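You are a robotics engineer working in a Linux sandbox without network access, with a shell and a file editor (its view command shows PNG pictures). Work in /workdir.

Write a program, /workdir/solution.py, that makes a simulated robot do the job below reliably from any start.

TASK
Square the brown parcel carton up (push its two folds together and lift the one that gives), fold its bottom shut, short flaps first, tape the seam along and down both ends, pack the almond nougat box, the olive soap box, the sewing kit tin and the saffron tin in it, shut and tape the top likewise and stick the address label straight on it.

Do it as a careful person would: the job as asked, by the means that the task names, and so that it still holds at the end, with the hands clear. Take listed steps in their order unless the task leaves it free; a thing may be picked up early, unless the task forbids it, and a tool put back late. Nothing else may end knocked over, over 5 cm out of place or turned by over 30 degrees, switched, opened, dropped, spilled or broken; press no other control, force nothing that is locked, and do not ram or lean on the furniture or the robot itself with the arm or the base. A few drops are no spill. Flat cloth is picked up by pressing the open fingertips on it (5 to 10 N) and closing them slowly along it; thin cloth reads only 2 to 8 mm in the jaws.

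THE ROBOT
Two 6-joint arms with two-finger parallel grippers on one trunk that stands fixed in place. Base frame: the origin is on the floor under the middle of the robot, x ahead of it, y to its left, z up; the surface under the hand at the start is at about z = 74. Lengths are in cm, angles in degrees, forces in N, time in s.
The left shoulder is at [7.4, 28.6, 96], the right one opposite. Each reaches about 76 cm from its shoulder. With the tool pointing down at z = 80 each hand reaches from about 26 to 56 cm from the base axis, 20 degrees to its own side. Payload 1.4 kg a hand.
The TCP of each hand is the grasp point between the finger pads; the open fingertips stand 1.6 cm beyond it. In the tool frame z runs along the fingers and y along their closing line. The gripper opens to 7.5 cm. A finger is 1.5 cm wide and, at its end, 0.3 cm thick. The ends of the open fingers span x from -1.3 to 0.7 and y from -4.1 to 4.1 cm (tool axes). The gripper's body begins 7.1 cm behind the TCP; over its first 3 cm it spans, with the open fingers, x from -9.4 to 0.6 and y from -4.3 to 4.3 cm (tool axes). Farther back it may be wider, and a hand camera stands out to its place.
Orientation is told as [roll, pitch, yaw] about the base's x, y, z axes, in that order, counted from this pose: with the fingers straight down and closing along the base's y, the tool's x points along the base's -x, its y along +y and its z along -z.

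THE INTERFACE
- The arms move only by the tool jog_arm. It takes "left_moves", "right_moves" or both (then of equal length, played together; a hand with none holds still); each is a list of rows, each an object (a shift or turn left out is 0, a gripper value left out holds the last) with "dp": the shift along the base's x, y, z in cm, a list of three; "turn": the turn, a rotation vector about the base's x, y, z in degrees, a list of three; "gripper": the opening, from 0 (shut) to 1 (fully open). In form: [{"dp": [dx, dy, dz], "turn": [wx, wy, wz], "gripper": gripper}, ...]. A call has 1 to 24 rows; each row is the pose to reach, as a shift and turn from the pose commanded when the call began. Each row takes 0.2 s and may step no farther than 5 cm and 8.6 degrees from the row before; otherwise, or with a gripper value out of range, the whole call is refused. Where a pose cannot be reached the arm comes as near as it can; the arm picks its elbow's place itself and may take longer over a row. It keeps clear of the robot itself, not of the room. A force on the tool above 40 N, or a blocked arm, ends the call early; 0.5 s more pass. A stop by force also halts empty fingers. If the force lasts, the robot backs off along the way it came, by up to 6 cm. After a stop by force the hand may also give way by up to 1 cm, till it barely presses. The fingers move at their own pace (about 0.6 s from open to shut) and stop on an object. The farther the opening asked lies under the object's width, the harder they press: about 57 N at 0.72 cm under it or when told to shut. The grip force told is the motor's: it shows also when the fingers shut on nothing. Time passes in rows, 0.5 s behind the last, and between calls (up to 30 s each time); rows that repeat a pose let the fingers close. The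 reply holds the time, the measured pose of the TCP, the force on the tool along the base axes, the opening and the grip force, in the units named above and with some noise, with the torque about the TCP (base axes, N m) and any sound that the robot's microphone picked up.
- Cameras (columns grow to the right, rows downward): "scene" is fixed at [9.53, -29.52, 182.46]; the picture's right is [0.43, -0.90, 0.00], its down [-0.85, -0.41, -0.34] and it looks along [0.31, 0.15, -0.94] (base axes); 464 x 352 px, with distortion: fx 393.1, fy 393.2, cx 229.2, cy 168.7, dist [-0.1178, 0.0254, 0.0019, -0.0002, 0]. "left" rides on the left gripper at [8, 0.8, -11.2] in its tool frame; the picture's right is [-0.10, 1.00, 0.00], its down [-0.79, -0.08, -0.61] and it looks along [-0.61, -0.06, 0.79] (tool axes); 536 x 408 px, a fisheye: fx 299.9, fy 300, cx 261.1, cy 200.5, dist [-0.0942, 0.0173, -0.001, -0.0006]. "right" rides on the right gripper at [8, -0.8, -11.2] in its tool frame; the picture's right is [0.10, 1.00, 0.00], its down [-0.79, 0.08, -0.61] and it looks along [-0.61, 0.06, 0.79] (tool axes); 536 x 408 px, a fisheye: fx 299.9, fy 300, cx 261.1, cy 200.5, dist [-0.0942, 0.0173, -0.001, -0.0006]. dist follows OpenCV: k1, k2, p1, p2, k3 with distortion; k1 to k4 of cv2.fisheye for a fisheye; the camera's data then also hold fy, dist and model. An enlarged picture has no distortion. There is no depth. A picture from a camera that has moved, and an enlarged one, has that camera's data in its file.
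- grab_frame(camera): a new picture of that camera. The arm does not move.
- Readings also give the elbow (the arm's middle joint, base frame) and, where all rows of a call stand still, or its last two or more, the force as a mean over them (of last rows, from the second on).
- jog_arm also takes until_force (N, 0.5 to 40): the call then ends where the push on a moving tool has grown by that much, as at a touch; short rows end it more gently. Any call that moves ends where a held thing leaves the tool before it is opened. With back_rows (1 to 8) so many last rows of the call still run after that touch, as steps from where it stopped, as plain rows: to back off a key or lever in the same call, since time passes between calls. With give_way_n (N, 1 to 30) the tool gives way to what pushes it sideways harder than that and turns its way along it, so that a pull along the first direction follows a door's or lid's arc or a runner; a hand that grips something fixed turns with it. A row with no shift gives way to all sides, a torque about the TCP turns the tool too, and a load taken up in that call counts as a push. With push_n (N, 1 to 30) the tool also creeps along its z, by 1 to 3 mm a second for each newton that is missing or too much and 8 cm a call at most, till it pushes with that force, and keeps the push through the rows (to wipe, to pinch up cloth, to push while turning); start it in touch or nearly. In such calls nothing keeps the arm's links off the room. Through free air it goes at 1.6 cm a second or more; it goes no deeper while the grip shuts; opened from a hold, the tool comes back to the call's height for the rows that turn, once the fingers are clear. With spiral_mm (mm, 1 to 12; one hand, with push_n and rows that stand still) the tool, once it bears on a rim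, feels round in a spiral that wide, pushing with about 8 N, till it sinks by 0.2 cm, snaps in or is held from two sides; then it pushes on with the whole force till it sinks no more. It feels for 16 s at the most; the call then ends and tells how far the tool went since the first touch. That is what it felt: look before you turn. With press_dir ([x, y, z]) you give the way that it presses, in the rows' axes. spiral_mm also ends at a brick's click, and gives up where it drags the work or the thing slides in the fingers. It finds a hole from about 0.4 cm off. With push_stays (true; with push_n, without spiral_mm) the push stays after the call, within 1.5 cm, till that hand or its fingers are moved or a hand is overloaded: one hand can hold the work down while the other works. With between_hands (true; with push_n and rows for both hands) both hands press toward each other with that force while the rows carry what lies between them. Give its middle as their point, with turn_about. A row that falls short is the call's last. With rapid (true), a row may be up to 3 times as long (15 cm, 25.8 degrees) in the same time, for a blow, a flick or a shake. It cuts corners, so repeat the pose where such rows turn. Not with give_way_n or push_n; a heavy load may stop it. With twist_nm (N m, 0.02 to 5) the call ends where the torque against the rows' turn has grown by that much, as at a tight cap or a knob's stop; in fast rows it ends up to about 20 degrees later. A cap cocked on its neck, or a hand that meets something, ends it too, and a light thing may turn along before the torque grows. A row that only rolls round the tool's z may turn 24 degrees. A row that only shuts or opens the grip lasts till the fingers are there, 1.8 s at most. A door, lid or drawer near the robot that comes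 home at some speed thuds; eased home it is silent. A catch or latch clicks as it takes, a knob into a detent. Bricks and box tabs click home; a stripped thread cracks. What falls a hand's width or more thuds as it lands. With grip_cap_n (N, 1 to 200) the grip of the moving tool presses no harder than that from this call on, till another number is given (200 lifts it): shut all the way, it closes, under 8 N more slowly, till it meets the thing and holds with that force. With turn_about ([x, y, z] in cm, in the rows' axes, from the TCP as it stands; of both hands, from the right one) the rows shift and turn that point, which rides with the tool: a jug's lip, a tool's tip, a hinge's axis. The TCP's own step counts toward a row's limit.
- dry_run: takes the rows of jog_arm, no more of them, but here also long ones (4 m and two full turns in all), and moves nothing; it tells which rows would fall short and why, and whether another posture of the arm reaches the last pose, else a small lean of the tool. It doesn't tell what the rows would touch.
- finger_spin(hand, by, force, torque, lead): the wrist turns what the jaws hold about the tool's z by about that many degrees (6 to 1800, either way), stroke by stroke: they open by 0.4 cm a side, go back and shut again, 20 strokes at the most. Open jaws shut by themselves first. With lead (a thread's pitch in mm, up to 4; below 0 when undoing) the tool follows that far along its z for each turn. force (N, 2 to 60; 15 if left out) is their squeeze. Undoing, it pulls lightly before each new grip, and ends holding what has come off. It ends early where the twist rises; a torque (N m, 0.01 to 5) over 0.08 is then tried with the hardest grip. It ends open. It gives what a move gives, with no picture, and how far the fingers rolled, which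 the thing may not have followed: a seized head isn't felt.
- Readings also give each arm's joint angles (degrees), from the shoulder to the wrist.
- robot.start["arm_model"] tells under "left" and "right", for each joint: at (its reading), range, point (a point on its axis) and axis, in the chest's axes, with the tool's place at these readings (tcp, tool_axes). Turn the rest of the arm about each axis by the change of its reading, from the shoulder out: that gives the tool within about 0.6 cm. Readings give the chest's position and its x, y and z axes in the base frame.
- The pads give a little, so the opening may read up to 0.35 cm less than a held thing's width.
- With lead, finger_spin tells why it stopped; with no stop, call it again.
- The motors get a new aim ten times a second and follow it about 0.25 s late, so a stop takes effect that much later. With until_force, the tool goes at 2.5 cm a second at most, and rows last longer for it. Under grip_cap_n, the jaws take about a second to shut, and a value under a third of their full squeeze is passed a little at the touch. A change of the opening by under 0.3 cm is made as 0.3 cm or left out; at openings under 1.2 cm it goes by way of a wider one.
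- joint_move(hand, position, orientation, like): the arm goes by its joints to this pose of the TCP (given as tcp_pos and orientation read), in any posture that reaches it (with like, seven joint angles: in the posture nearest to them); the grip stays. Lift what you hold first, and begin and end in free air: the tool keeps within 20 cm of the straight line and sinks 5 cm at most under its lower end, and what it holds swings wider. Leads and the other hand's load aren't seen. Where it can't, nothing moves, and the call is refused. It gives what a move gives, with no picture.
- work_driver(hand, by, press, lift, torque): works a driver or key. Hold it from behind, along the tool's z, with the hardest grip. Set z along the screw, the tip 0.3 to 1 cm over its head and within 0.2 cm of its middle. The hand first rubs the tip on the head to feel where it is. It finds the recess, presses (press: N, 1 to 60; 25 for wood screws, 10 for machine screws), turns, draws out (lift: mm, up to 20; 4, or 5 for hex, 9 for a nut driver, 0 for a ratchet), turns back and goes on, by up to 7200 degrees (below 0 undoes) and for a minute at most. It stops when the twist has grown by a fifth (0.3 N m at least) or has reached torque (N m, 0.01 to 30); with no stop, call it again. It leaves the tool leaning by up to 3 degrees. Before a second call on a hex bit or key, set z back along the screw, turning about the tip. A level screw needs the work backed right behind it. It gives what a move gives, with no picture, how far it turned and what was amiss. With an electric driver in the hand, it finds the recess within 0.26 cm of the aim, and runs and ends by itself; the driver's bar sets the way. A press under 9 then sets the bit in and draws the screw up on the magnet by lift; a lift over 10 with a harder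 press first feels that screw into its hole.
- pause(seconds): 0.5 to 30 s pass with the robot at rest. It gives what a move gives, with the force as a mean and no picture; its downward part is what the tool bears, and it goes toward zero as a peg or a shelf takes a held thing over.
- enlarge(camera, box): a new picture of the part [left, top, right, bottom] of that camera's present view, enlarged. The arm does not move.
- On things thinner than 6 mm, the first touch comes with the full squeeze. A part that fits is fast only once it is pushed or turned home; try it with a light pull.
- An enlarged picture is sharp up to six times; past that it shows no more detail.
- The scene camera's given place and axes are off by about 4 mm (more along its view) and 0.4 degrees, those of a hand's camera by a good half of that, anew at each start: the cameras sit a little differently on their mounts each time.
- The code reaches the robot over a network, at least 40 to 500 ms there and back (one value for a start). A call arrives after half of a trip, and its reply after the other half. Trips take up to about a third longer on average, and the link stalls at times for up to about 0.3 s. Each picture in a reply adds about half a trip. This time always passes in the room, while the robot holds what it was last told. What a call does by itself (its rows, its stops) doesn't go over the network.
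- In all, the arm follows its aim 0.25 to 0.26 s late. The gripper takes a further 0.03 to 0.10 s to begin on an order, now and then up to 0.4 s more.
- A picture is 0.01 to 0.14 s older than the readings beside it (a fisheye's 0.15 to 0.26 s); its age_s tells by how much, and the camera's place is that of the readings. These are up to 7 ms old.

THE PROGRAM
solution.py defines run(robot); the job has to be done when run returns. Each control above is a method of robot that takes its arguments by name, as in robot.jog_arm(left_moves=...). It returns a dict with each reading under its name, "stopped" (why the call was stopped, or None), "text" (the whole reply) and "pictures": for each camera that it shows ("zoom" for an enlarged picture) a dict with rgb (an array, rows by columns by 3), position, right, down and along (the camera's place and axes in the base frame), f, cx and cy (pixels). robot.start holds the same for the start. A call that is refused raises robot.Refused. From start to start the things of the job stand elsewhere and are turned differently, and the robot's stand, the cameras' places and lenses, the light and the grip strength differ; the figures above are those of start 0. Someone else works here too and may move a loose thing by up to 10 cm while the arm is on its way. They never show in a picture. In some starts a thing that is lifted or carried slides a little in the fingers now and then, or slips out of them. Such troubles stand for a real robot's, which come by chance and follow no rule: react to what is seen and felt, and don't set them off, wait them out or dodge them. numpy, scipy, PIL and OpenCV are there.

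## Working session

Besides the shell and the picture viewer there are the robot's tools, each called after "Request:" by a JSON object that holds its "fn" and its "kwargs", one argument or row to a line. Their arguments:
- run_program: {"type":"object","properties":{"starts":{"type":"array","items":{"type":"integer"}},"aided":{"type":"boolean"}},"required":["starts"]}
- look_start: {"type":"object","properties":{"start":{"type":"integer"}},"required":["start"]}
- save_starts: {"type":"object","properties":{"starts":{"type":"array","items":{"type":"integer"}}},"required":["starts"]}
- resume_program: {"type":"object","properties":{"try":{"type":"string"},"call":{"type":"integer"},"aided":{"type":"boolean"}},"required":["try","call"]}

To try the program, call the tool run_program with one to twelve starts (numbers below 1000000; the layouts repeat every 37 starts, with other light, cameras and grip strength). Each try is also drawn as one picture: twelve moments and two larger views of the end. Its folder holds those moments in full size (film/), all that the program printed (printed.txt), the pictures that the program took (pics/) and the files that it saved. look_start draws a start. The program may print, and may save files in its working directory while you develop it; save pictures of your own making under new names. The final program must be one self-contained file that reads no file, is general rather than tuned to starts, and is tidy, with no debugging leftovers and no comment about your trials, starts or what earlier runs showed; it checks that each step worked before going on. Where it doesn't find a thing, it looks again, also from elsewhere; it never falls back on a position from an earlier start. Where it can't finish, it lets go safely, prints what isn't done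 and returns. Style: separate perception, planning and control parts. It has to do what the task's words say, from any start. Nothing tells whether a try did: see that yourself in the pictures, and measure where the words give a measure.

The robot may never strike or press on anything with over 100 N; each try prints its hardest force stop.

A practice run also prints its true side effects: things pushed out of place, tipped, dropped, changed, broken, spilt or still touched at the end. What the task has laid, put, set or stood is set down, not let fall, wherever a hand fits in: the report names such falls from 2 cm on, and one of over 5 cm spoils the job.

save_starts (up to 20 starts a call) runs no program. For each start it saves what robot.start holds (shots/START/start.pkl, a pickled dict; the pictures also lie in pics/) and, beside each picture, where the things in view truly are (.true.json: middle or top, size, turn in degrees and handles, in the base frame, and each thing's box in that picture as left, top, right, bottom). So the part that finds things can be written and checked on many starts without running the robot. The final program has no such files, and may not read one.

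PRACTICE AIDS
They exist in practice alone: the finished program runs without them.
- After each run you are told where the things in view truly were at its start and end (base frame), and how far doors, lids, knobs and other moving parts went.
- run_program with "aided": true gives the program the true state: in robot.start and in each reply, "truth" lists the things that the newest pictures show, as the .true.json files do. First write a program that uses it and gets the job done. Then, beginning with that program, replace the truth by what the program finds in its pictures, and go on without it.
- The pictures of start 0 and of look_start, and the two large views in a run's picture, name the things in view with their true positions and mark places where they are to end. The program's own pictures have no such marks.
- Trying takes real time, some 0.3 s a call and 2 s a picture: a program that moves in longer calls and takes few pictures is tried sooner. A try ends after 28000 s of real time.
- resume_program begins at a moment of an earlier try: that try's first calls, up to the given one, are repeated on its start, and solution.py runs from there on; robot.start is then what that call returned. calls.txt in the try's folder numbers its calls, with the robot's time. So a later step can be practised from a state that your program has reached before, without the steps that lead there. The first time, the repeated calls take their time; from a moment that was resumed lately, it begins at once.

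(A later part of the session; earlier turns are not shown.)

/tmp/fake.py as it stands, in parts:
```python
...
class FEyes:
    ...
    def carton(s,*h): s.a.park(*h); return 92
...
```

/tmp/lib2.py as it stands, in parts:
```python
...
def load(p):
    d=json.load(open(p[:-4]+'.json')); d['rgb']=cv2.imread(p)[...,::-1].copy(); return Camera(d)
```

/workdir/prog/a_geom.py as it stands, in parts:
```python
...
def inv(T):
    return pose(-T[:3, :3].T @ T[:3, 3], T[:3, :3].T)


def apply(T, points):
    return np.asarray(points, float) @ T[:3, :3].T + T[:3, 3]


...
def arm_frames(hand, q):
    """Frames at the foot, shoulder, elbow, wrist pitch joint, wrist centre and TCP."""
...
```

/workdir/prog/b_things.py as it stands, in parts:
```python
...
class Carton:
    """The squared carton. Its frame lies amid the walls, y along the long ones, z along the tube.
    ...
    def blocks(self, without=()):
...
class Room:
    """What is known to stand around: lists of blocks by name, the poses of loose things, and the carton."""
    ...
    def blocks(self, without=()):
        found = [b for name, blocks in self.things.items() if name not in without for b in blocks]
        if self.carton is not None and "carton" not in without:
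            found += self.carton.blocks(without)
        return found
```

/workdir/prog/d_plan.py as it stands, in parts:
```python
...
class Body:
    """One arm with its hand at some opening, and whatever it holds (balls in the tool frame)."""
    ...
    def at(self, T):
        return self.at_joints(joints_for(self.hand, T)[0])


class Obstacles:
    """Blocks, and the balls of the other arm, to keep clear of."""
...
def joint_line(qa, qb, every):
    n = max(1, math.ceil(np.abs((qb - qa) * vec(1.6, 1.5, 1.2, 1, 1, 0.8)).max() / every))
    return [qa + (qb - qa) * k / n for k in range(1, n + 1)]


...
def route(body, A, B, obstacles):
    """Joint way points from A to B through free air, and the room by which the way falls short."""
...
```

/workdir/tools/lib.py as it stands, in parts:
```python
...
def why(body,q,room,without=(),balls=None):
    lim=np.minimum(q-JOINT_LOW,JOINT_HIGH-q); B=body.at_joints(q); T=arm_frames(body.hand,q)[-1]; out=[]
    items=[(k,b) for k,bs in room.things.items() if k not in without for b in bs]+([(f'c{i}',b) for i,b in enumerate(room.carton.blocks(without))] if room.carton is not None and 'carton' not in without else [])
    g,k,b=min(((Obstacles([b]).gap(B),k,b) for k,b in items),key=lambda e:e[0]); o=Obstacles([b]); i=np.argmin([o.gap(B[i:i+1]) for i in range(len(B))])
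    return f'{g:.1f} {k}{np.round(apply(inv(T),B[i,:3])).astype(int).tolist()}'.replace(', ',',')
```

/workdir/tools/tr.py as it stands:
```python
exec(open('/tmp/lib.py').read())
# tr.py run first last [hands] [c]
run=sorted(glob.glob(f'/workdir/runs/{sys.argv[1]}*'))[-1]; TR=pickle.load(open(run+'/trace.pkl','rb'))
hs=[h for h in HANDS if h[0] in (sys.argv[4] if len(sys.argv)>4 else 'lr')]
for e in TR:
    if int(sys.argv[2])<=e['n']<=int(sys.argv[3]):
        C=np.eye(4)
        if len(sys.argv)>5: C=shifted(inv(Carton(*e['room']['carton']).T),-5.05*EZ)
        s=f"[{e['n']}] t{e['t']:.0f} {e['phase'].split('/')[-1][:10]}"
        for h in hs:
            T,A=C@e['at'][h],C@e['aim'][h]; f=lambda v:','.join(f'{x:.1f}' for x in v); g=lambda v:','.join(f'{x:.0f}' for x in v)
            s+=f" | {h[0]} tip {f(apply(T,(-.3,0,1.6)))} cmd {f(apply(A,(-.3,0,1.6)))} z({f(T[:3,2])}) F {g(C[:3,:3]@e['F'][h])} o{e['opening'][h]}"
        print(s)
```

```bash
cd /workdir; for s in 4 22 31 17; do echo "#### $s"; cut -c1-170 runs/131_start$s/log.txt | sed -n '3,24p'; done
```

```text
#### 4
== 1 square the carton up [5] t4
  flat [ 32.08 -15.11] -16 moved [0. 0.]
  [11] pop span 44.5 L [41.3  5.4 74.3] R [ 29.  -37.4  74. ] now 2.0 in [30.1, -5.7, 82.8] -106.0 backz 75.2
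  [13] pop span 39.6 L [40.4  2.8 74.4] R [ 29.4 -35.3  74. ] now 2.0 in [30.1, -5.4, 82.8] -106.0 backz 75.2
  [15] pop span 39.4 L [40.5  2.8 74.4] R [ 28.9 -34.8  76.9] now 2.0 in [30.2, -4.7, 83.7] -107.0 backz 77.2
  [17] pop span 32.9 L [44.1 -5.7 75.9] R [ 42.6 -38.1  81.3] now 2.0 in [31.1, -12.0, 82.9] -120.0 backz 75.1
  flat [ 30.81 -21.52] -29 moved [ 6.5 13. ]
  flat [ 30.81 -21.52] -29 moved [0. 0.]
  SHORT 26 square_up/pop right row 4 (row 4: the arm would meet the robot's body; short by 0.3 cm and 0.0 degrees)
  [27] pop span 44.4 L [41.7 -2.2 76.3] R [ 20.1 -41.1  76.4] now 2.0 in [31.0, -11.9, 82.8] -119.0 backz 75.2
  SHORT 28 square_up/pop right row 1 (row 1: the arm would meet the robot's body; short by 1.0 cm and 0.0 degrees)
  [29] pop span 44.3 L [41.3 -2.2 75.2] R [ 20.1 -41.1  76.4] now 2.0 in [31.0, -11.9, 82.8] -119.0 backz 75.2
  flat [ 30.81 -21.52] -29 moved [0. 0.]
  flat [ 30.81 -21.52] -29 moved [0. 0.]
  SHORT 38 square_up/pop right row 4 (row 4: the arm would meet the robot's body; short by 0.6 cm and 0.0 degrees)
  [39] pop span 44.5 L [41.7 -2.2 75.9] R [ 20.  -41.1  76.5] now 2.0 in [31.0, -11.9, 82.8] -119.0 backz 75.2
  SHORT 40 square_up/pop right row 1 (row 1: the arm would meet the robot's body; short by 1.5 cm and 0.0 degrees)
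  [41] pop span 44.2 L [41.3 -2.3 74.7] R [ 20.  -41.1  76.5] now 2.0 in [31.0, -11.9, 82.8] -119.0 backz 75.2
  flat [ 30.81 -21.52] -29 moved [0. 0.]
  flat [ 30.81 -21.52] -29 moved [0. 0.]
  SHORT 51 square_up/pop right row 4 (row 4: the arm would meet the robot's body; short by 0.6 cm and 0.0 degrees)
  [52] pop span 44.5 L [41.9 -2.3 76.8] R [ 20.  -41.   76.4] now 2.0 in [31.0, -11.9, 82.8] -119.0 backz 75.2
#### 22
== 1 square the carton up [5] t4
  flat [39.04 -8.29] 8 moved [0. 0.]
  [11] pop span 44.5 L [36.1 13.7 74.2] R [ 42.4 -30.4  74. ] now 2.0 in [33.4, -0.5, 82.8] -82.0 backz 75.2
  [13] pop span 40.2 L [36.4 11.1 74.4] R [ 41.8 -28.7  74. ] now 2.0 in [33.3, -0.7, 82.9] -82.0 backz 75.2
  [15] pop span 40.1 L [36.4 11.2 74.4] R [ 41.3 -28.6  76.5] now 2.0 in [33.0, -0.2, 83.5] -83.0 backz 76.8
  [17] pop span 40.4 L [39.7  6.  74.7] R [ 40.4 -33.8  80.9] now 2.1 in [35.0, -3.8, 84.7] -89.0 backz 79.9
  [19] pop span 39.9 L [41.1  4.8 74.9] R [ 40.8 -34.6  81.1] now 2.1 in [36.2, -4.7, 84.8] -91.0 backz 80.1
  [21] pop span 38.7 L [41.1  4.5 75.1] R [ 41.2 -33.7  81.2] now 28.2 in [36.3, -6.7, 82.9] -90.0 backz 82.6
  [29] square_up/carton box [40.89 -4.77  1.15  0.  ] moved [-0.1  1.4  1.1] corner 93.6 tilt 0 dz -0.0 {'left': 0, 'far': 0} 
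== 2 fold the bottom shut [29] t68
  [33] carry [0. 0. 0.] c 93.6 tilt 0 {'far': 0, 'right': 0, 'left': 0, 'near': 0} [7.8 0.9 4.4]
  [35] carry [0.4 0.3 1.1] c 95.5 tilt 1 {'far': -6, 'right': 0, 'left': 0, 'near': 0} [8.7 1.4 3.9]
  [37] carry [ 0.3 -0.   1.1] c 93.6 tilt 0 {'far': -1, 'right': 0, 'left': 0, 'near': 0} [8.4 1.3 4.1]
  [39] carry [ 0.3 -0.   1.1] c 93.6 tilt 0 {'far': -1, 'right': 0, 'left': 0, 'near': 0} [7.9 1.1 9.2]
  [43] stand_at/carton box [41.17 -4.78  2.29  0.  ] moved [ 0.3 -0.   1.1] corner 93.6 tilt 0 dz -0.0 {'left': 0, 'far': -1} 
  [47] carry [0. 0. 0.] c 93.6 tilt 0 {'far': -1, 'right': 0, 'left': 0, 'near': 0} [7.8 1.  4.5]
  [49] carry [0.5 0.3 1.1] c 95.6 tilt 0 {'far': -6, 'right': 0, 'left': 0, 'near': 0} [8.7 1.4 4. ]
  [51] carry [ 0.4 -0.   1.1] c 93.6 tilt 0 {'far': -1, 'right': 0, 'left': 0, 'near': 0} [8.2 1.3 4.2]
  [53] carry [ 0.4 -0.   1.1] c 93.6 tilt 0 {'far': -1, 'right': 0, 'left': 0, 'near': 0} [8.  1.3 9.2]
  [57] stand_at/carton box [41.56 -4.79  3.43  0.  ] moved [ 0.4 -0.   1.1] corner 93.6 tilt 0 dz -0.0 {'left': 0, 'far': -1} 
  [61] carry [0. 0. 0.] c 93.6 tilt 0 {'far': -1, 'right': 0, 'left': 0, 'near': 0} [7.8 1.  4.5]
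  [63] carry [0.5 0.2 1.1] c 95.9 tilt 1 {'far': -6, 'right': 0, 'left': 0, 'near': 0} [8.8 1.5 4. ]
#### 31
  unseen gun
== 1 square the carton up [5] t5
  flat [ 52.21 -16.14] -14 moved [0. 0.]
  [11] pop span 44.6 L [57.7  5.6 74.1] R [ 47.  -37.8  73.8] now 2.0 in [49.9, -6.8, 82.8] -104.0 backz 75.2
  [13] pop span 40.5 L [57.1  4.  74.1] R [ 47.2 -35.3  73.8] now 2.0 in [49.9, -6.5, 82.9] -104.0 backz 75.2
  [15] pop span 40.1 L [57.   3.7 74.1] R [ 47.1 -35.2  76.6] now 2.0 in [49.9, -6.2, 83.6] -104.0 backz 77.1
  [17] pop span 39.9 L [44.2  0.8 74.1] R [ 42.5 -38.5  80.7] now 2.0 in [39.5, -9.4, 84.8] -93.0 backz 79.8
  [19] pop span 39.7 L [43.7  0.6 74.2] R [ 42.6 -38.5  81.2] now 2.0 in [38.9, -9.4, 84.8] -92.0 backz 80.3
  [21] pop span 39.8 L [43.7  0.5 74.2] R [ 42.8 -38.7  81.1] now 2.0 in [38.9, -9.4, 84.8] -91.0 backz 80.3
  [23] pop span 39.0 L [43.5  0.2 74.4] R [ 43.2 -38.2  81. ] now 27.6 in [39.0, -11.5, 82.9] -90.0 backz 82.4
  [31] square_up/carton box [42.99 -8.77  1.15  0.  ] moved [-0.   1.4  1.1] corner 93.6 tilt 0 dz -0.0 {'left': 0, 'far': 0, 'right': 0} 
== 2 fold the bottom shut [31] t74
  [35] carry [0. 0. 0.] c 93.6 tilt 0 {'far': 0, 'right': 0, 'left': 0, 'near': 1} [ 7.7 -2.4  4.4]
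  [37] carry [ 0.7 -0.2 -1.1] c 90.9 tilt 2 {'far': -4, 'right': 0, 'left': 0, 'near': 1} [ 7.6 -2.3  4.3]
  [39] carry [ -0.1   0.8 -10.7] c 88.3 tilt 33 {'far': 1, 'right': 0, 'left': 0} [18.7 -1.1 -0.1]
  [41] carry [ -0.1   0.8 -10.7] c 88.3 tilt 33 {'far': 1, 'right': 0, 'left': 0} [18.7 -1.1 -0.1]
  [43] carry [  3.5   0.5 -21.5] c 90.5 tilt 76 {'far': 9, 'right': 0, 'near': 1, 'left': 0} [ 18.2  -3.4 -13.2]
  [45] carry [  4.    0.4 -21.1] c 91.2 tilt 82 {'far': 13, 'right': 0, 'near': 1, 'left': 0} [ 17.3  -3.4 -13.9]
  [47] carry [ 2.  -0.  -4.9] c 91.1 tilt 90 {'far': 1, 'right': 0, 'near': 1, 'left': 0} [ 9.7 -2.1  6.1]
  [49] carry [ 1.9 -0.1 -5.5] c 90.2 tilt 90 {'far': 1, 'right': 0, 'near': 1, 'left': 0} [ 9.2 -2.3 11.7]
  [52] stand_at/carton box [ 43.89  -7.15 -23.5   90.  ] moved [ 1.9 -0.2 -5.5] corner 90.2 tilt 90 dz -0.3 {'near': 1, 'left': 0, 'right': 0} 
  [55] carry [0. 0. 0.] c 90.2 tilt 90 {'far': 1, 'left': 0, 'right': 0, 'near': 1} [9.  1.  5.2]
#### 17
  unseen gun
== 1 square the carton up [5] t5
  flat [ 49.34 -13.19] 11 moved [0. 0.]
  [11] pop span 44.6 L [45.3  8.6 74.2] R [ 53.8 -35.2  74.1] now 2.0 in [43.3, -5.7, 82.8] -79.0 backz 75.2
  [13] pop span 40.2 L [45.7  6.1 74.4] R [ 53.3 -33.3  74. ] now 2.0 in [43.3, -5.5, 82.9] -79.0 backz 75.2
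  [15] pop span 40.2 L [45.6  6.2 74.4] R [ 52.7 -33.2  76.8] now 2.0 in [43.0, -4.8, 83.7] -80.0 backz 77.2
  [17] pop span 40.1 L [44.3  4.3 75. ] R [ 40.9 -35.2  80.7] now 2.0 in [39.0, -4.6, 84.9] -94.0 backz 80.0
  [19] pop span 39.7 L [43.8  3.7 75.1] R [ 40.7 -35.4  81.2] now 2.0 in [38.5, -5.0, 84.9] -94.0 backz 80.3
  [21] pop span 39.4 L [43.8  3.6 75.1] R [ 40.8 -35.2  80.9] now 2.0 in [38.4, -5.1, 84.8] -94.0 backz 80.1
  [23] pop span 39.2 L [43.8  3.5 75.2] R [ 41.  -35.2  80.8] now 2.0 in [38.3, -5.2, 84.7] -94.0 backz 80.0
  [25] pop span 38.9 L [43.9  3.4 75.3] R [ 41.2 -35.1  80.8] now 25.5 in [38.2, -7.1, 82.9] -93.0 backz 82.0
  [27] pop span 37.6 L [43.7  2.9 75.5] R [ 41.3 -34.1  81.4] now 29.0 in [38.3, -7.3, 83.0] -94.0 backz 82.8
  [35] square_up/carton box [42.58 -2.2   2.29  0.  ] moved [0.6 2.  2.3] corner 93.5 tilt 0 dz -0.0 {'left': 0, 'far': 0, 'right': 0} 
== 2 fold the bottom shut [35] t75
  [40] carry [ 3.3  2.5 15.2] c 98.7 tilt 0 {'far': 5, 'right': 0, 'near': 0, 'left': 0} [ 8.6 -1.5  4.4]
  [42] carry [ 3.   2.7 15.2] c 100.5 tilt 1 {'far': 6, 'right': 0, 'near': 1, 'left': 0} [ 9.6 -1.1  3.9]
  [44] carry [5.4 2.  5.1] c 83.8 tilt 21 {'far': -6, 'right': 0, 'near': 1, 'left': 0} [19.5 -2.2 -1.8]
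  [46] carry [6.  2.  1.4] c 82.7 tilt 22 {'right': 0, 'near': 1, 'left': 0} [20.7 -2.4 -2.4]
  [48] carry [ 15.7  -1.1 -42.1] c 51.3 tilt 74 {'far': 3, 'right': 0, 'near': 1, 'left': 0} [ 21.   -9.1 -20.3]
  [50] carry [ 16.4  -1.3 -42.1] c 52.0 tilt 76 {'far': 7, 'right': -2, 'near': 1, 'left': 0} [ 20.7  -9.2 -21. ]
  [52] carry [ 10.5   2.4 -21.5] c 53.1 tilt 70 {'far': 4, 'right': -1, 'near': 1, 'left': 0} [11.2 -2.   7. ]
  [54] carry [  9.    4.9 -14.5] c 66.1 tilt 58 {'right': -1, 'far': 0, 'near': 1, 'left': 0} [ 9.1 -2.3 11.1]
```

```bash
cd /workdir; export OMP_NUM_THREADS=1 OPENBLAS_NUM_THREADS=1; cat tools/lib.py; python3 tools/tr.py 131_start9 28 40 r c; python3 tools/tr.py 131_start17 32 42 r c; python3 tools/tr.py 131_start22 28 39 r c; python3 tools/tr.py 131_start8 28 37 r c; cut -c1-170 runs/131_start31/log.txt | sed -n '25,42p'
```

```text
import pickle,json,glob,sys,os
for f in ('a_geom','b_things','c_see','d_plan','d_strokes','e_control','f_eyes','g_job'):
    if os.path.exists(f'/workdir/prog/{f}.py'): exec(compile(open(f'/workdir/prog/{f}.py').read(),f'/workdir/prog/{f}.py','exec'))
np.set_printoptions(suppress=True, linewidth=200, precision=2)
def truth1(s,pat='*'):
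    T={}
    for f in sorted(glob.glob(f'/workdir/shots/{s}/pics/{pat}.true.json')):
        d=json.load(open(f)); d=d if isinstance(d,list) else d.get('things',d)
        T.update({t['name'].replace('brown parcel carton ',''):t for t in d})
    return T
def truth(s):
    T={}
    if s%37==3: T['red tape gun']=dict(centre=[55.,32.5,76.9],yaw=0.)
    for k in range(s%37,200,37): T.update(truth1(k))
    T.update(truth1(s))
    return T
def start_of(s): return pickle.load(open(f'/workdir/shots/{s}/start.pkl','rb'))
def scene_of(s): return Camera(start_of(s)['pictures']['scene'])
BOUNDS={22:(17,47,57,14),10:(21,58,64.7,17),15:(19,48,60,14),35:(30,63,75,27)}
def bounds(s): return BOUNDS.get(s%37) or pickle.load(open(f'/workdir/prog/bounds/b{s%37}.pkl','rb'))
def layout(s,room=None):
    T=truth(s); room=room or Room(); room.near_edge,left,foot,end=bounds(s)
    g=T['red tape gun']; l=T['address label']; c=T['inside']; yaw=c['yaw']+90
    room.put('flat',level(*(np.r_[c['top'][:2],74]+4.5*heading(yaw)-8.5*heading(yaw+90)),yaw))
    room.put('gun',level(*g['centre'],g['yaw'])); room.put('label',level(*l['centre'],l['yaw']+90))
    room.things.update(wall=[span((-40,left+.5,60),(120,90,170))],leaflet=leaflet_blocks(foot,end))
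    room.things['rest']=[block(level(*t['centre'],t['yaw']),t['size']) for k,t in T.items() if 'size' in t and 'centre' in t and t['centre'][1]<-20 and k not in GOODS and 'leaflet' not in k and t['centre'][2]<85]
    for k in GOODS: room.put(k,level(*T[k]['centre'],T[k]['yaw']))
    return room
def why(body,q,room,without=(),balls=None):
    lim=np.minimum(q-JOINT_LOW,JOINT_HIGH-q); B=body.at_joints(q); T=arm_frames(body.hand,q)[-1]; out=[]
    items=[(k,b) for k,bs in room.things.items() if k not in without for b in bs]+([(f'c{i}',b) for i,b in enumerate(room.carton.blocks(without))] if room.carton is not None and 'carton' not in without else [])
    g,k,b=min(((Obstacles([b]).gap(B),k,b) for k,b in items),key=lambda e:e[0]); o=Obstacles([b]); i=np.argmin([o.gap(B[i:i+1]) for i in range(len(B))])
    return f'{g:.1f} {k}{np.round(apply(inv(T),B[i,:3])).astype(int).tolist()}'.replace(', ',',')
[31] t79 travel | r tip 8.2,1.2,9.3 cmd 7.9,1.1,9.4 z(-0.5,0.5,-0.7) F 2,-0,0 o5.98
[32] t81 carry | r tip 7.8,0.9,4.4 cmd 7.9,1.1,4.4 z(-0.5,0.5,-0.7) F 0,-1,2 o5.98
[34] t85 carry | r tip 8.7,1.4,3.9 cmd 7.9,1.1,4.4 z(-0.5,0.5,-0.7) F 2,0,-0 o2.96
[36] t87 carry | r tip 8.4,1.3,4.1 cmd 7.9,1.1,4.4 z(-0.5,0.5,-0.7) F 2,-0,1 o5.96
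[38] t88 carry | r tip 7.9,1.1,9.2 cmd 7.9,1.1,9.4 z(-0.5,0.5,-0.7) F 0,1,-1 o5.96
[31] t86 travel | r tip 8.2,1.2,9.2 cmd 7.9,1.1,9.4 z(-0.5,0.5,-0.7) F 1,-1,1 o5.98
[32] t88 carry | r tip 7.7,0.8,4.5 cmd 7.9,1.1,4.4 z(-0.5,0.5,-0.7) F -1,-1,1 o5.98
[34] t93 carry | r tip 8.7,1.2,3.9 cmd 7.9,1.1,4.4 z(-0.5,0.5,-0.7) F -1,0,1 o2.16
[36] t97 carry | r tip 19.1,2.1,-0.7 cmd 20.0,2.3,-1.0 z(-0.5,0.4,-0.8) F -2,-0,2 o0.32
  [57] carry [ 0.8 -0.1 -1.9] c 91.1 tilt 90 {'far': 13, 'left': 0, 'right': 0, 'near': 1} [8.7 1.1 5.3]
  [59] carry [-1.2  0.8  1.2] c 86.4 tilt 90 {'far': 9, 'right': 0, 'left': 0, 'near': 1} [6.  1.2 6.5]
  [61] carry [-1.   0.7  2. ] c 85.7 tilt 90 {'far': 13, 'right': 0, 'left': 0, 'near': 1} [6.2 1.2 5.6]
  [63] carry [ 0.4  1.1 -4.9] c 85.7 tilt 90 {'far': 1, 'right': 0, 'left': 0, 'near': 1} [9.1 1.  5.4]
  [65] carry [ 0.4  1.1 -4.9] c 85.7 tilt 90 {'far': 1, 'right': 0, 'left': 0, 'near': 1} [ 8.9  0.9 11.4]
  [68] stand_at/carton box [ 41.3   -5.59 -21.84  90.  ] moved [ 0.2  1.3 -5.3] corner 85.7 tilt 90 dz 0.0 {'left': 0, 'near': 1, 'right': 0} 
  [72] break_creases [-0.1  0.3 -2.2] c 84.2 tilt 90 {'left': 5, 'right': 52, 'near': 1, 'far': -4} [-0.2 -5.7  3.9] [-0.  12.5  3.4]
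  [74] break_creases [-0.   0.2 -2.3] c 84.4 tilt 90 {'left': 2, 'right': 24, 'far': -2, 'near': 1} [  0.2 -10.4   6.3] [-0.  13.2  3.3]
  [76] break_creases [-4.7 -0.4  3.8] c 64.0 tilt 90 {'right': 35, 'left': 18, 'far': -16, 'near': -6} [0.1 7.1 3.9] [ -0.  -10.6   2.8]
  [78] break_creases [-4.5  0.8 12.2] c 73.9 tilt 90 {'right': 31, 'left': 7, 'far': -7, 'near': -2} [ 0.1 10.8  5.8] [ -0.1 -10.9   3. ]
  [81] bend [-1.8  0.4 20.5] c 89.0 tilt 90 {'right': 144, 'left': 4, 'far': -10, 'near': -1} [-0.3  9.5 -4.8] [-1.1 -9.5 -5.4]
  [86] fold_bottom/carton box [39.53 -5.36 -0.86 90.  ] moved [-1.8  0.2 21. ] corner 89.7 tilt 90 dz -0.1 {'left': 4, 'near': -1, 'far': -9} 
  [90] carry [0. 0. 0.] c 89.7 tilt 90 {'far': -9, 'left': 4, 'right': 88, 'near': -1} [9.  1.1 5.1]
  [92] carry [-0.3  0.2 -0.6] c 89.9 tilt 90 {'far': 2, 'left': 4, 'right': 87, 'near': -1} [8.8 1.2 5.6]
  [94] carry [  1.7  -2.6 -56.6] c 92.1 tilt 82 {'far': 2, 'left': 4, 'right': 87, 'near': -1} [ 8.1 -8.3  7. ]
  [96] carry [  1.7  -2.4 -56.6] c 92.1 tilt 90 {'far': 2, 'left': 4, 'right': 87, 'near': -1} [ 8.2 -8.3  6.5]
  [98] carry [-1.  -0.4  0.7] c 91.8 tilt 90 {'far': -3, 'left': 4, 'right': 87, 'near': -1} [9.  1.  5.7]
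  [100] carry [-1.  -0.4  0.7] c 91.8 tilt 90 {'far': -3, 'left': 4, 'right': 87, 'near': -1} [ 9.   1.  11.3]Traceback (most recent call last):
  File "/workdir/tools/tr.py", line 8, in <module>
    if len(sys.argv)>5: C=shifted(inv(Carton(*e['room']['carton']).T),-5.05*EZ)
                                      ~~~~~~^^^^^^^^^^^^^^^^^^^^^^
TypeError: __main__.Carton() argument after * must be an iterable, not NoneType
Traceback (most recent call last):
  File "/workdir/tools/tr.py", line 8, in <module>
    if len(sys.argv)>5: C=shifted(inv(Carton(*e['room']['carton']).T),-5.05*EZ)
                                      ~~~~~~^^^^^^^^^^^^^^^^^^^^^^
TypeError: __main__.Carton() argument after * must be an iterable, not NoneType
```

```bash
cd /workdir; export OMP_NUM_THREADS=1 OPENBLAS_NUM_THREADS=1; python3 tools/tr.py 131_start9 29 38 r c; python3 tools/tr.py 131_start17 33 42 r c; ls runs/131_start9 runs/131_start9/pics | head -30; cat tools/m.py; cat tools/ed.py
```

```text
[29] t70 travel | r tip 21.9,-42.7,19.1 cmd 21.9,-42.7,19.3 z(-0.9,-0.4,-0.3) F 3,-3,-0 o0.0
[33] t79 travel | r tip 8.7,1.3,9.2 cmd 7.9,1.1,9.4 z(-0.5,0.5,-0.7) F 2,1,0 o6.05
[34] t80 true_up | r tip 8.5,1.4,9.2 cmd 7.9,1.1,9.4 z(-0.5,0.5,-0.7) F 3,1,0 o6.05
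[35] t82 carry | r tip 8.4,1.2,4.1 cmd 7.9,1.1,4.4 z(-0.5,0.5,-0.7) F 2,-1,2 o6.05
[37] t87 carry | r tip 9.6,1.8,3.6 cmd 7.9,1.1,4.4 z(-0.4,0.5,-0.7) F 3,0,1 o2.31
[33] t75 travel | r tip 22.0,-46.8,18.2 cmd 21.9,-46.7,18.3 z(-0.9,-0.4,-0.3) F 1,-0,-2 o0.0
[37] t85 travel | r tip 8.9,-1.5,9.3 cmd 8.1,-1.7,9.5 z(-0.4,0.7,-0.6) F 2,-1,-0 o5.97
[38] t86 true_up | r tip 8.7,-1.4,9.3 cmd 8.1,-1.7,9.5 z(-0.4,0.7,-0.6) F 4,-1,0 o5.97
[39] t88 carry | r tip 8.6,-1.5,4.4 cmd 8.1,-1.7,4.5 z(-0.4,0.7,-0.6) F 2,-1,3 o5.97
[41] t93 carry | r tip 9.6,-1.1,3.9 cmd 8.1,-1.7,4.5 z(-0.4,0.7,-0.6) F 2,-1,1 o2.23
runs/131_start9:
calls.txt
film
film.png
log.txt
pics
printed.txt
snaps.pkl
solution.py
trace.pkl
views.pkl

runs/131_start9/pics:
000_left.json
000_left.png
000_right.json
000_right.png
000_scene.json
000_scene.png
002_scene.json
002_scene.png
003_zoom.json
003_zoom.png
004_zoom.json
004_zoom.png
005_zoom.json
005_zoom.png
008_left.json
008_left.png
009_right.json
import sys,glob
from PIL import Image
# m.py run cols width names...
run=sorted(glob.glob(f'/workdir/runs/{sys.argv[1]}*'))[-1]; cols=int(sys.argv[2]); w=int(sys.argv[3]); h=int(w*.76)
F=[]
for n in sys.argv[4:]:
    pat,_,sl=n.partition('@'); L=sorted(glob.glob(f'{run}/{pat}' if '/' in pat else f'{run}/pics/*{pat}*.png'))
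    F+= L if not sl else ([L[int(sl)]] if ':' not in sl else L[slice(*[int(v) if v else None for v in sl.split(':')])])
W=Image.new('RGB',(w*cols,h*((len(F)+cols-1)//cols)))
for k,f in enumerate(F): W.paste(Image.open(f).convert('RGB').resize((w,h),Image.LANCZOS),(w*(k%cols),h*(k//cols)))
W.save('/workdir/v/m.png'); print([f.split('/')[-1] for f in F])
def sub(f,a,b):
    f='/workdir/prog/'+f+'.py'
    s=open(f).read(); assert s.count(a)==1,(f,a,s.count(a)); open(f,'w').write(s.replace(a,b))
def between(f,a,b,new):
    f='/workdir/prog/'+f+'.py'
    s=open(f).read(); assert s.count(a)==1,(f,a,s.count(a)); i=s.index(a); j=s.index(b,i+1) if b else len(s); open(f,'w').write(s[:i]+new+s[j:])
```

```bash
cd /workdir; export OMP_NUM_THREADS=1 OPENBLAS_NUM_THREADS=1; cat > /tmp/t1.py <<'EOF'
exec(open('/tmp/lib.py').read())
def set_room(r, s):
    r.things, r.poses, r.near_edge = dict(s['things']), dict(s['poses']), s['near_edge']
    r.carton = None if s['carton'] is None else Carton(*s['carton'])
for run,n0,n1 in (('131_start9',29,33),('131_start17',33,37),('131_start8',27,30)):
    TR=pickle.load(open(f'/workdir/runs/{run}/trace.pkl','rb'))
    E=[e for e in TR if e['n']<=n0][-1]; F=[e for e in TR if e['n']>=n1][0]
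    room=Room(); set_room(room,F['room']); body=Body('right',6.0)
    ob=Obstacles(room.blocks(),Body('left').at(E['at']['left']))
    nodes,lack=route(body,E['at']['right'],F['aim']['right'],ob)
    print(run,lack,[q.round().tolist() for q in nodes])
    W=[q for a,b in zip(nodes,nodes[1:]) for q in joint_line(a,b,6.5)]
    for q in W[-14:]: print('   ',apply(inv(room.carton.T),arm_frames('right',q)[-1][:3,3]).round(1),why(body,q,room))
EOF
python3 /tmp/t1.py; sed -n '30,36p' runs/131_start9/calls.txt | cut -c1-150
```

```text
131_start9 0.0 [[-59.0, -23.0, 107.0, 67.0, 88.0, -4.0], [66.0, -26.0, 149.0, 1.0, 116.0, -53.0], [66.0, -16.0, 159.0, -19.0, 116.0, -53.0]]
    [ 16.2 -15.1   7.1] 4.2 c8[1,3,2]
    [ 16.  -13.2   7.5] 3.7 c8[1,3,2]
    [ 15.8 -11.3   8. ] 3.4 c8[1,3,2]
    [15.6 -9.5  8.7] 3.2 c8[1,3,2]
    [15.4 -7.7  9.5] 3.0 c8[1,3,2]
    [15.3 -6.  10.5] 2.8 c8[1,3,2]
    [15.1 -4.4 11.5] 2.6 c8[1,3,2]
    [14.9 -2.8 12.7] 2.5 c8[1,3,2]
    [14.8 -1.4 14. ] 2.4 c8[1,3,2]
    [14.7 -0.  15.4] 2.9 c8[1,3,2]
    [13.1  0.2 15.3] 1.9 c8[1,3,2]
    [11.6  0.3 15.3] 1.9 c8[1,3,2]
    [10.1  0.2 15.3] 2.7 c8[1,3,2]
    [ 8.7 -0.  15.4] 1.3 c8[1,-3,2]
131_start17 0.0 [[-60.0, -23.0, 106.0, 67.0, 88.0, -4.0], [61.0, -31.0, 155.0, -6.0, 101.0, -59.0], [61.0, -19.0, 165.0, -28.0, 101.0, -59.0]]
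    [ 16.1 -19.1   7. ] 5.8 trunk[13,15,-22]
    [ 15.9 -17.1   7.3] 5.0 c8[-1,3,2]
    [ 15.7 -15.1   7.9] 3.8 c8[1,3,2]
    [ 15.5 -13.2   8.5] 3.3 c8[1,3,2]
    [ 15.4 -11.3   9.3] 3.0 c8[1,3,2]
    [15.2 -9.4 10.3] 2.8 c8[1,3,2]
    [15.1 -7.7 11.4] 2.7 c8[1,3,2]
    [14.9 -6.  12.6] 2.5 c8[1,3,2]
    [14.8 -4.5 13.9] 2.4 c8[1,3,2]
    [14.7 -3.  15.4] 3.0 c8[1,3,2]
    [13.1 -2.8 15.3] 2.0 c8[1,3,2]
    [11.6 -2.7 15.2] 1.9 c8[1,3,2]
    [10.1 -2.8 15.3] 2.7 c8[1,3,2]
    [ 8.7 -3.  15.4] 1.4 c8[1,-3,2]
131_start8 0.0 [[-60.0, -23.0, 106.0, 67.0, 88.0, -4.0], [64.0, -30.0, 151.0, 3.0, 113.0, -55.0], [64.0, -20.0, 161.0, -18.0, 113.0, -55.0]]
    [ 16.3 -14.6   7.9] 4.2 c8[1,3,2]
    [ 16.1 -12.8   8.2] 3.8 c8[1,3,2]
    [ 15.9 -11.    8.7] 3.5 c8[1,3,2]
    [15.7 -9.3  9.3] 3.3 c8[1,3,2]
    [15.5 -7.6 10.1] 3.1 c8[1,3,2]
    [15.3 -5.9 10.9] 2.9 c8[1,3,2]
    [15.1 -4.3 11.9] 2.7 c8[1,3,2]
    [15.  -2.8 12.9] 2.5 c8[1,3,2]
    [14.8 -1.4 14.1] 2.4 c8[1,3,2]
    [14.7 -0.  15.4] 2.9 c8[1,3,2]
    [13.1  0.2 15.3] 1.9 c8[1,3,2]
    [11.6  0.3 15.3] 1.8 c8[1,3,2]
    [10.1  0.2 15.3] 2.7 c8[1,3,2]
    [ 8.7 -0.  15.4] 1.3 c8[1,-3,2]
30 69.6 s grab_frame
31 69.7 s enlarge
32 76.2 s jog_arm
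33 79.2 s jog_arm
34 80.2 s jog_arm
35 81.9 s jog_arm
36 82.0 s grab_frame
```

```bash
cd /workdir; ls runs/131_start4/pics | grep png | head -24 | tr '\n' ' '; python3 tools/m.py 131_start4 3 520 011_scene 015_scene 017_scene 008_left 009_right 020_scene; python3 tools/tr.py 131_start4 6 18 lr
```

```text
000_left.png 000_right.png 000_scene.png 002_scene.png 003_zoom.png 004_zoom.png 005_zoom.png 008_left.png 009_right.png 010_scene.png 012_scene.png 014_scene.png 016_scene.png 018_scene.png 020_left.png 021_right.png 022_scene.png 024_left.png 025_right.png 026_scene.png 028_scene.png 030_scene.png 032_left.png 033_right.png ['008_left.png', '009_right.png']
[6] t9 travel | l tip 41.0,5.6,81.2 cmd 41.1,5.5,81.0 z(0.1,-0.0,-1.0) F -2,2,-0 o0.0 | r tip 29.0,-37.4,81.1 cmd 28.8,-37.4,81.0 z(0.1,-0.0,-1.0) F -0,-0,0 o0.0
[10] t11 pop | l tip 41.3,5.4,74.3 cmd 41.1,5.5,73.3 z(0.1,-0.0,-1.0) F -0,1,5 o0.0 | r tip 29.0,-37.4,74.0 cmd 28.8,-37.4,73.3 z(0.1,-0.0,-1.0) F -1,1,11 o0.0
[12] t13 pop | l tip 40.4,2.8,74.4 cmd 39.6,-1.1,74.4 z(0.1,-0.1,-1.0) F -1,8,2 o0.0 | r tip 29.4,-35.3,74.0 cmd 29.7,-32.4,74.3 z(0.1,0.1,-1.0) F -2,-7,1 o0.0
[14] t15 pop | l tip 40.5,2.8,74.4 cmd 39.7,-1.2,74.6 z(0.1,-0.1,-1.0) F -1,8,2 o0.0 | r tip 28.9,-34.8,76.9 cmd 29.3,-32.3,77.8 z(0.2,0.2,-1.0) F -1,-5,-1 o0.0
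[16] t19 pop | l tip 44.1,-5.7,75.9 cmd 44.0,-6.1,76.5 z(0.1,-0.6,-0.8) F 3,-1,1 o0.0 | r tip 42.6,-38.1,81.3 cmd 42.7,-37.9,81.3 z(0.0,0.4,-0.9) F -2,1,-0 o0.0
[18] t20 square_up | l tip 43.9,-5.5,80.3 cmd 44.1,-5.7,80.9 z(0.1,-0.6,-0.8) F -4,3,-1 o0.0 | r tip 42.5,-38.1,85.9 cmd 42.6,-38.1,86.3 z(0.0,0.4,-0.9) F -0,1,-2 o0.0
```

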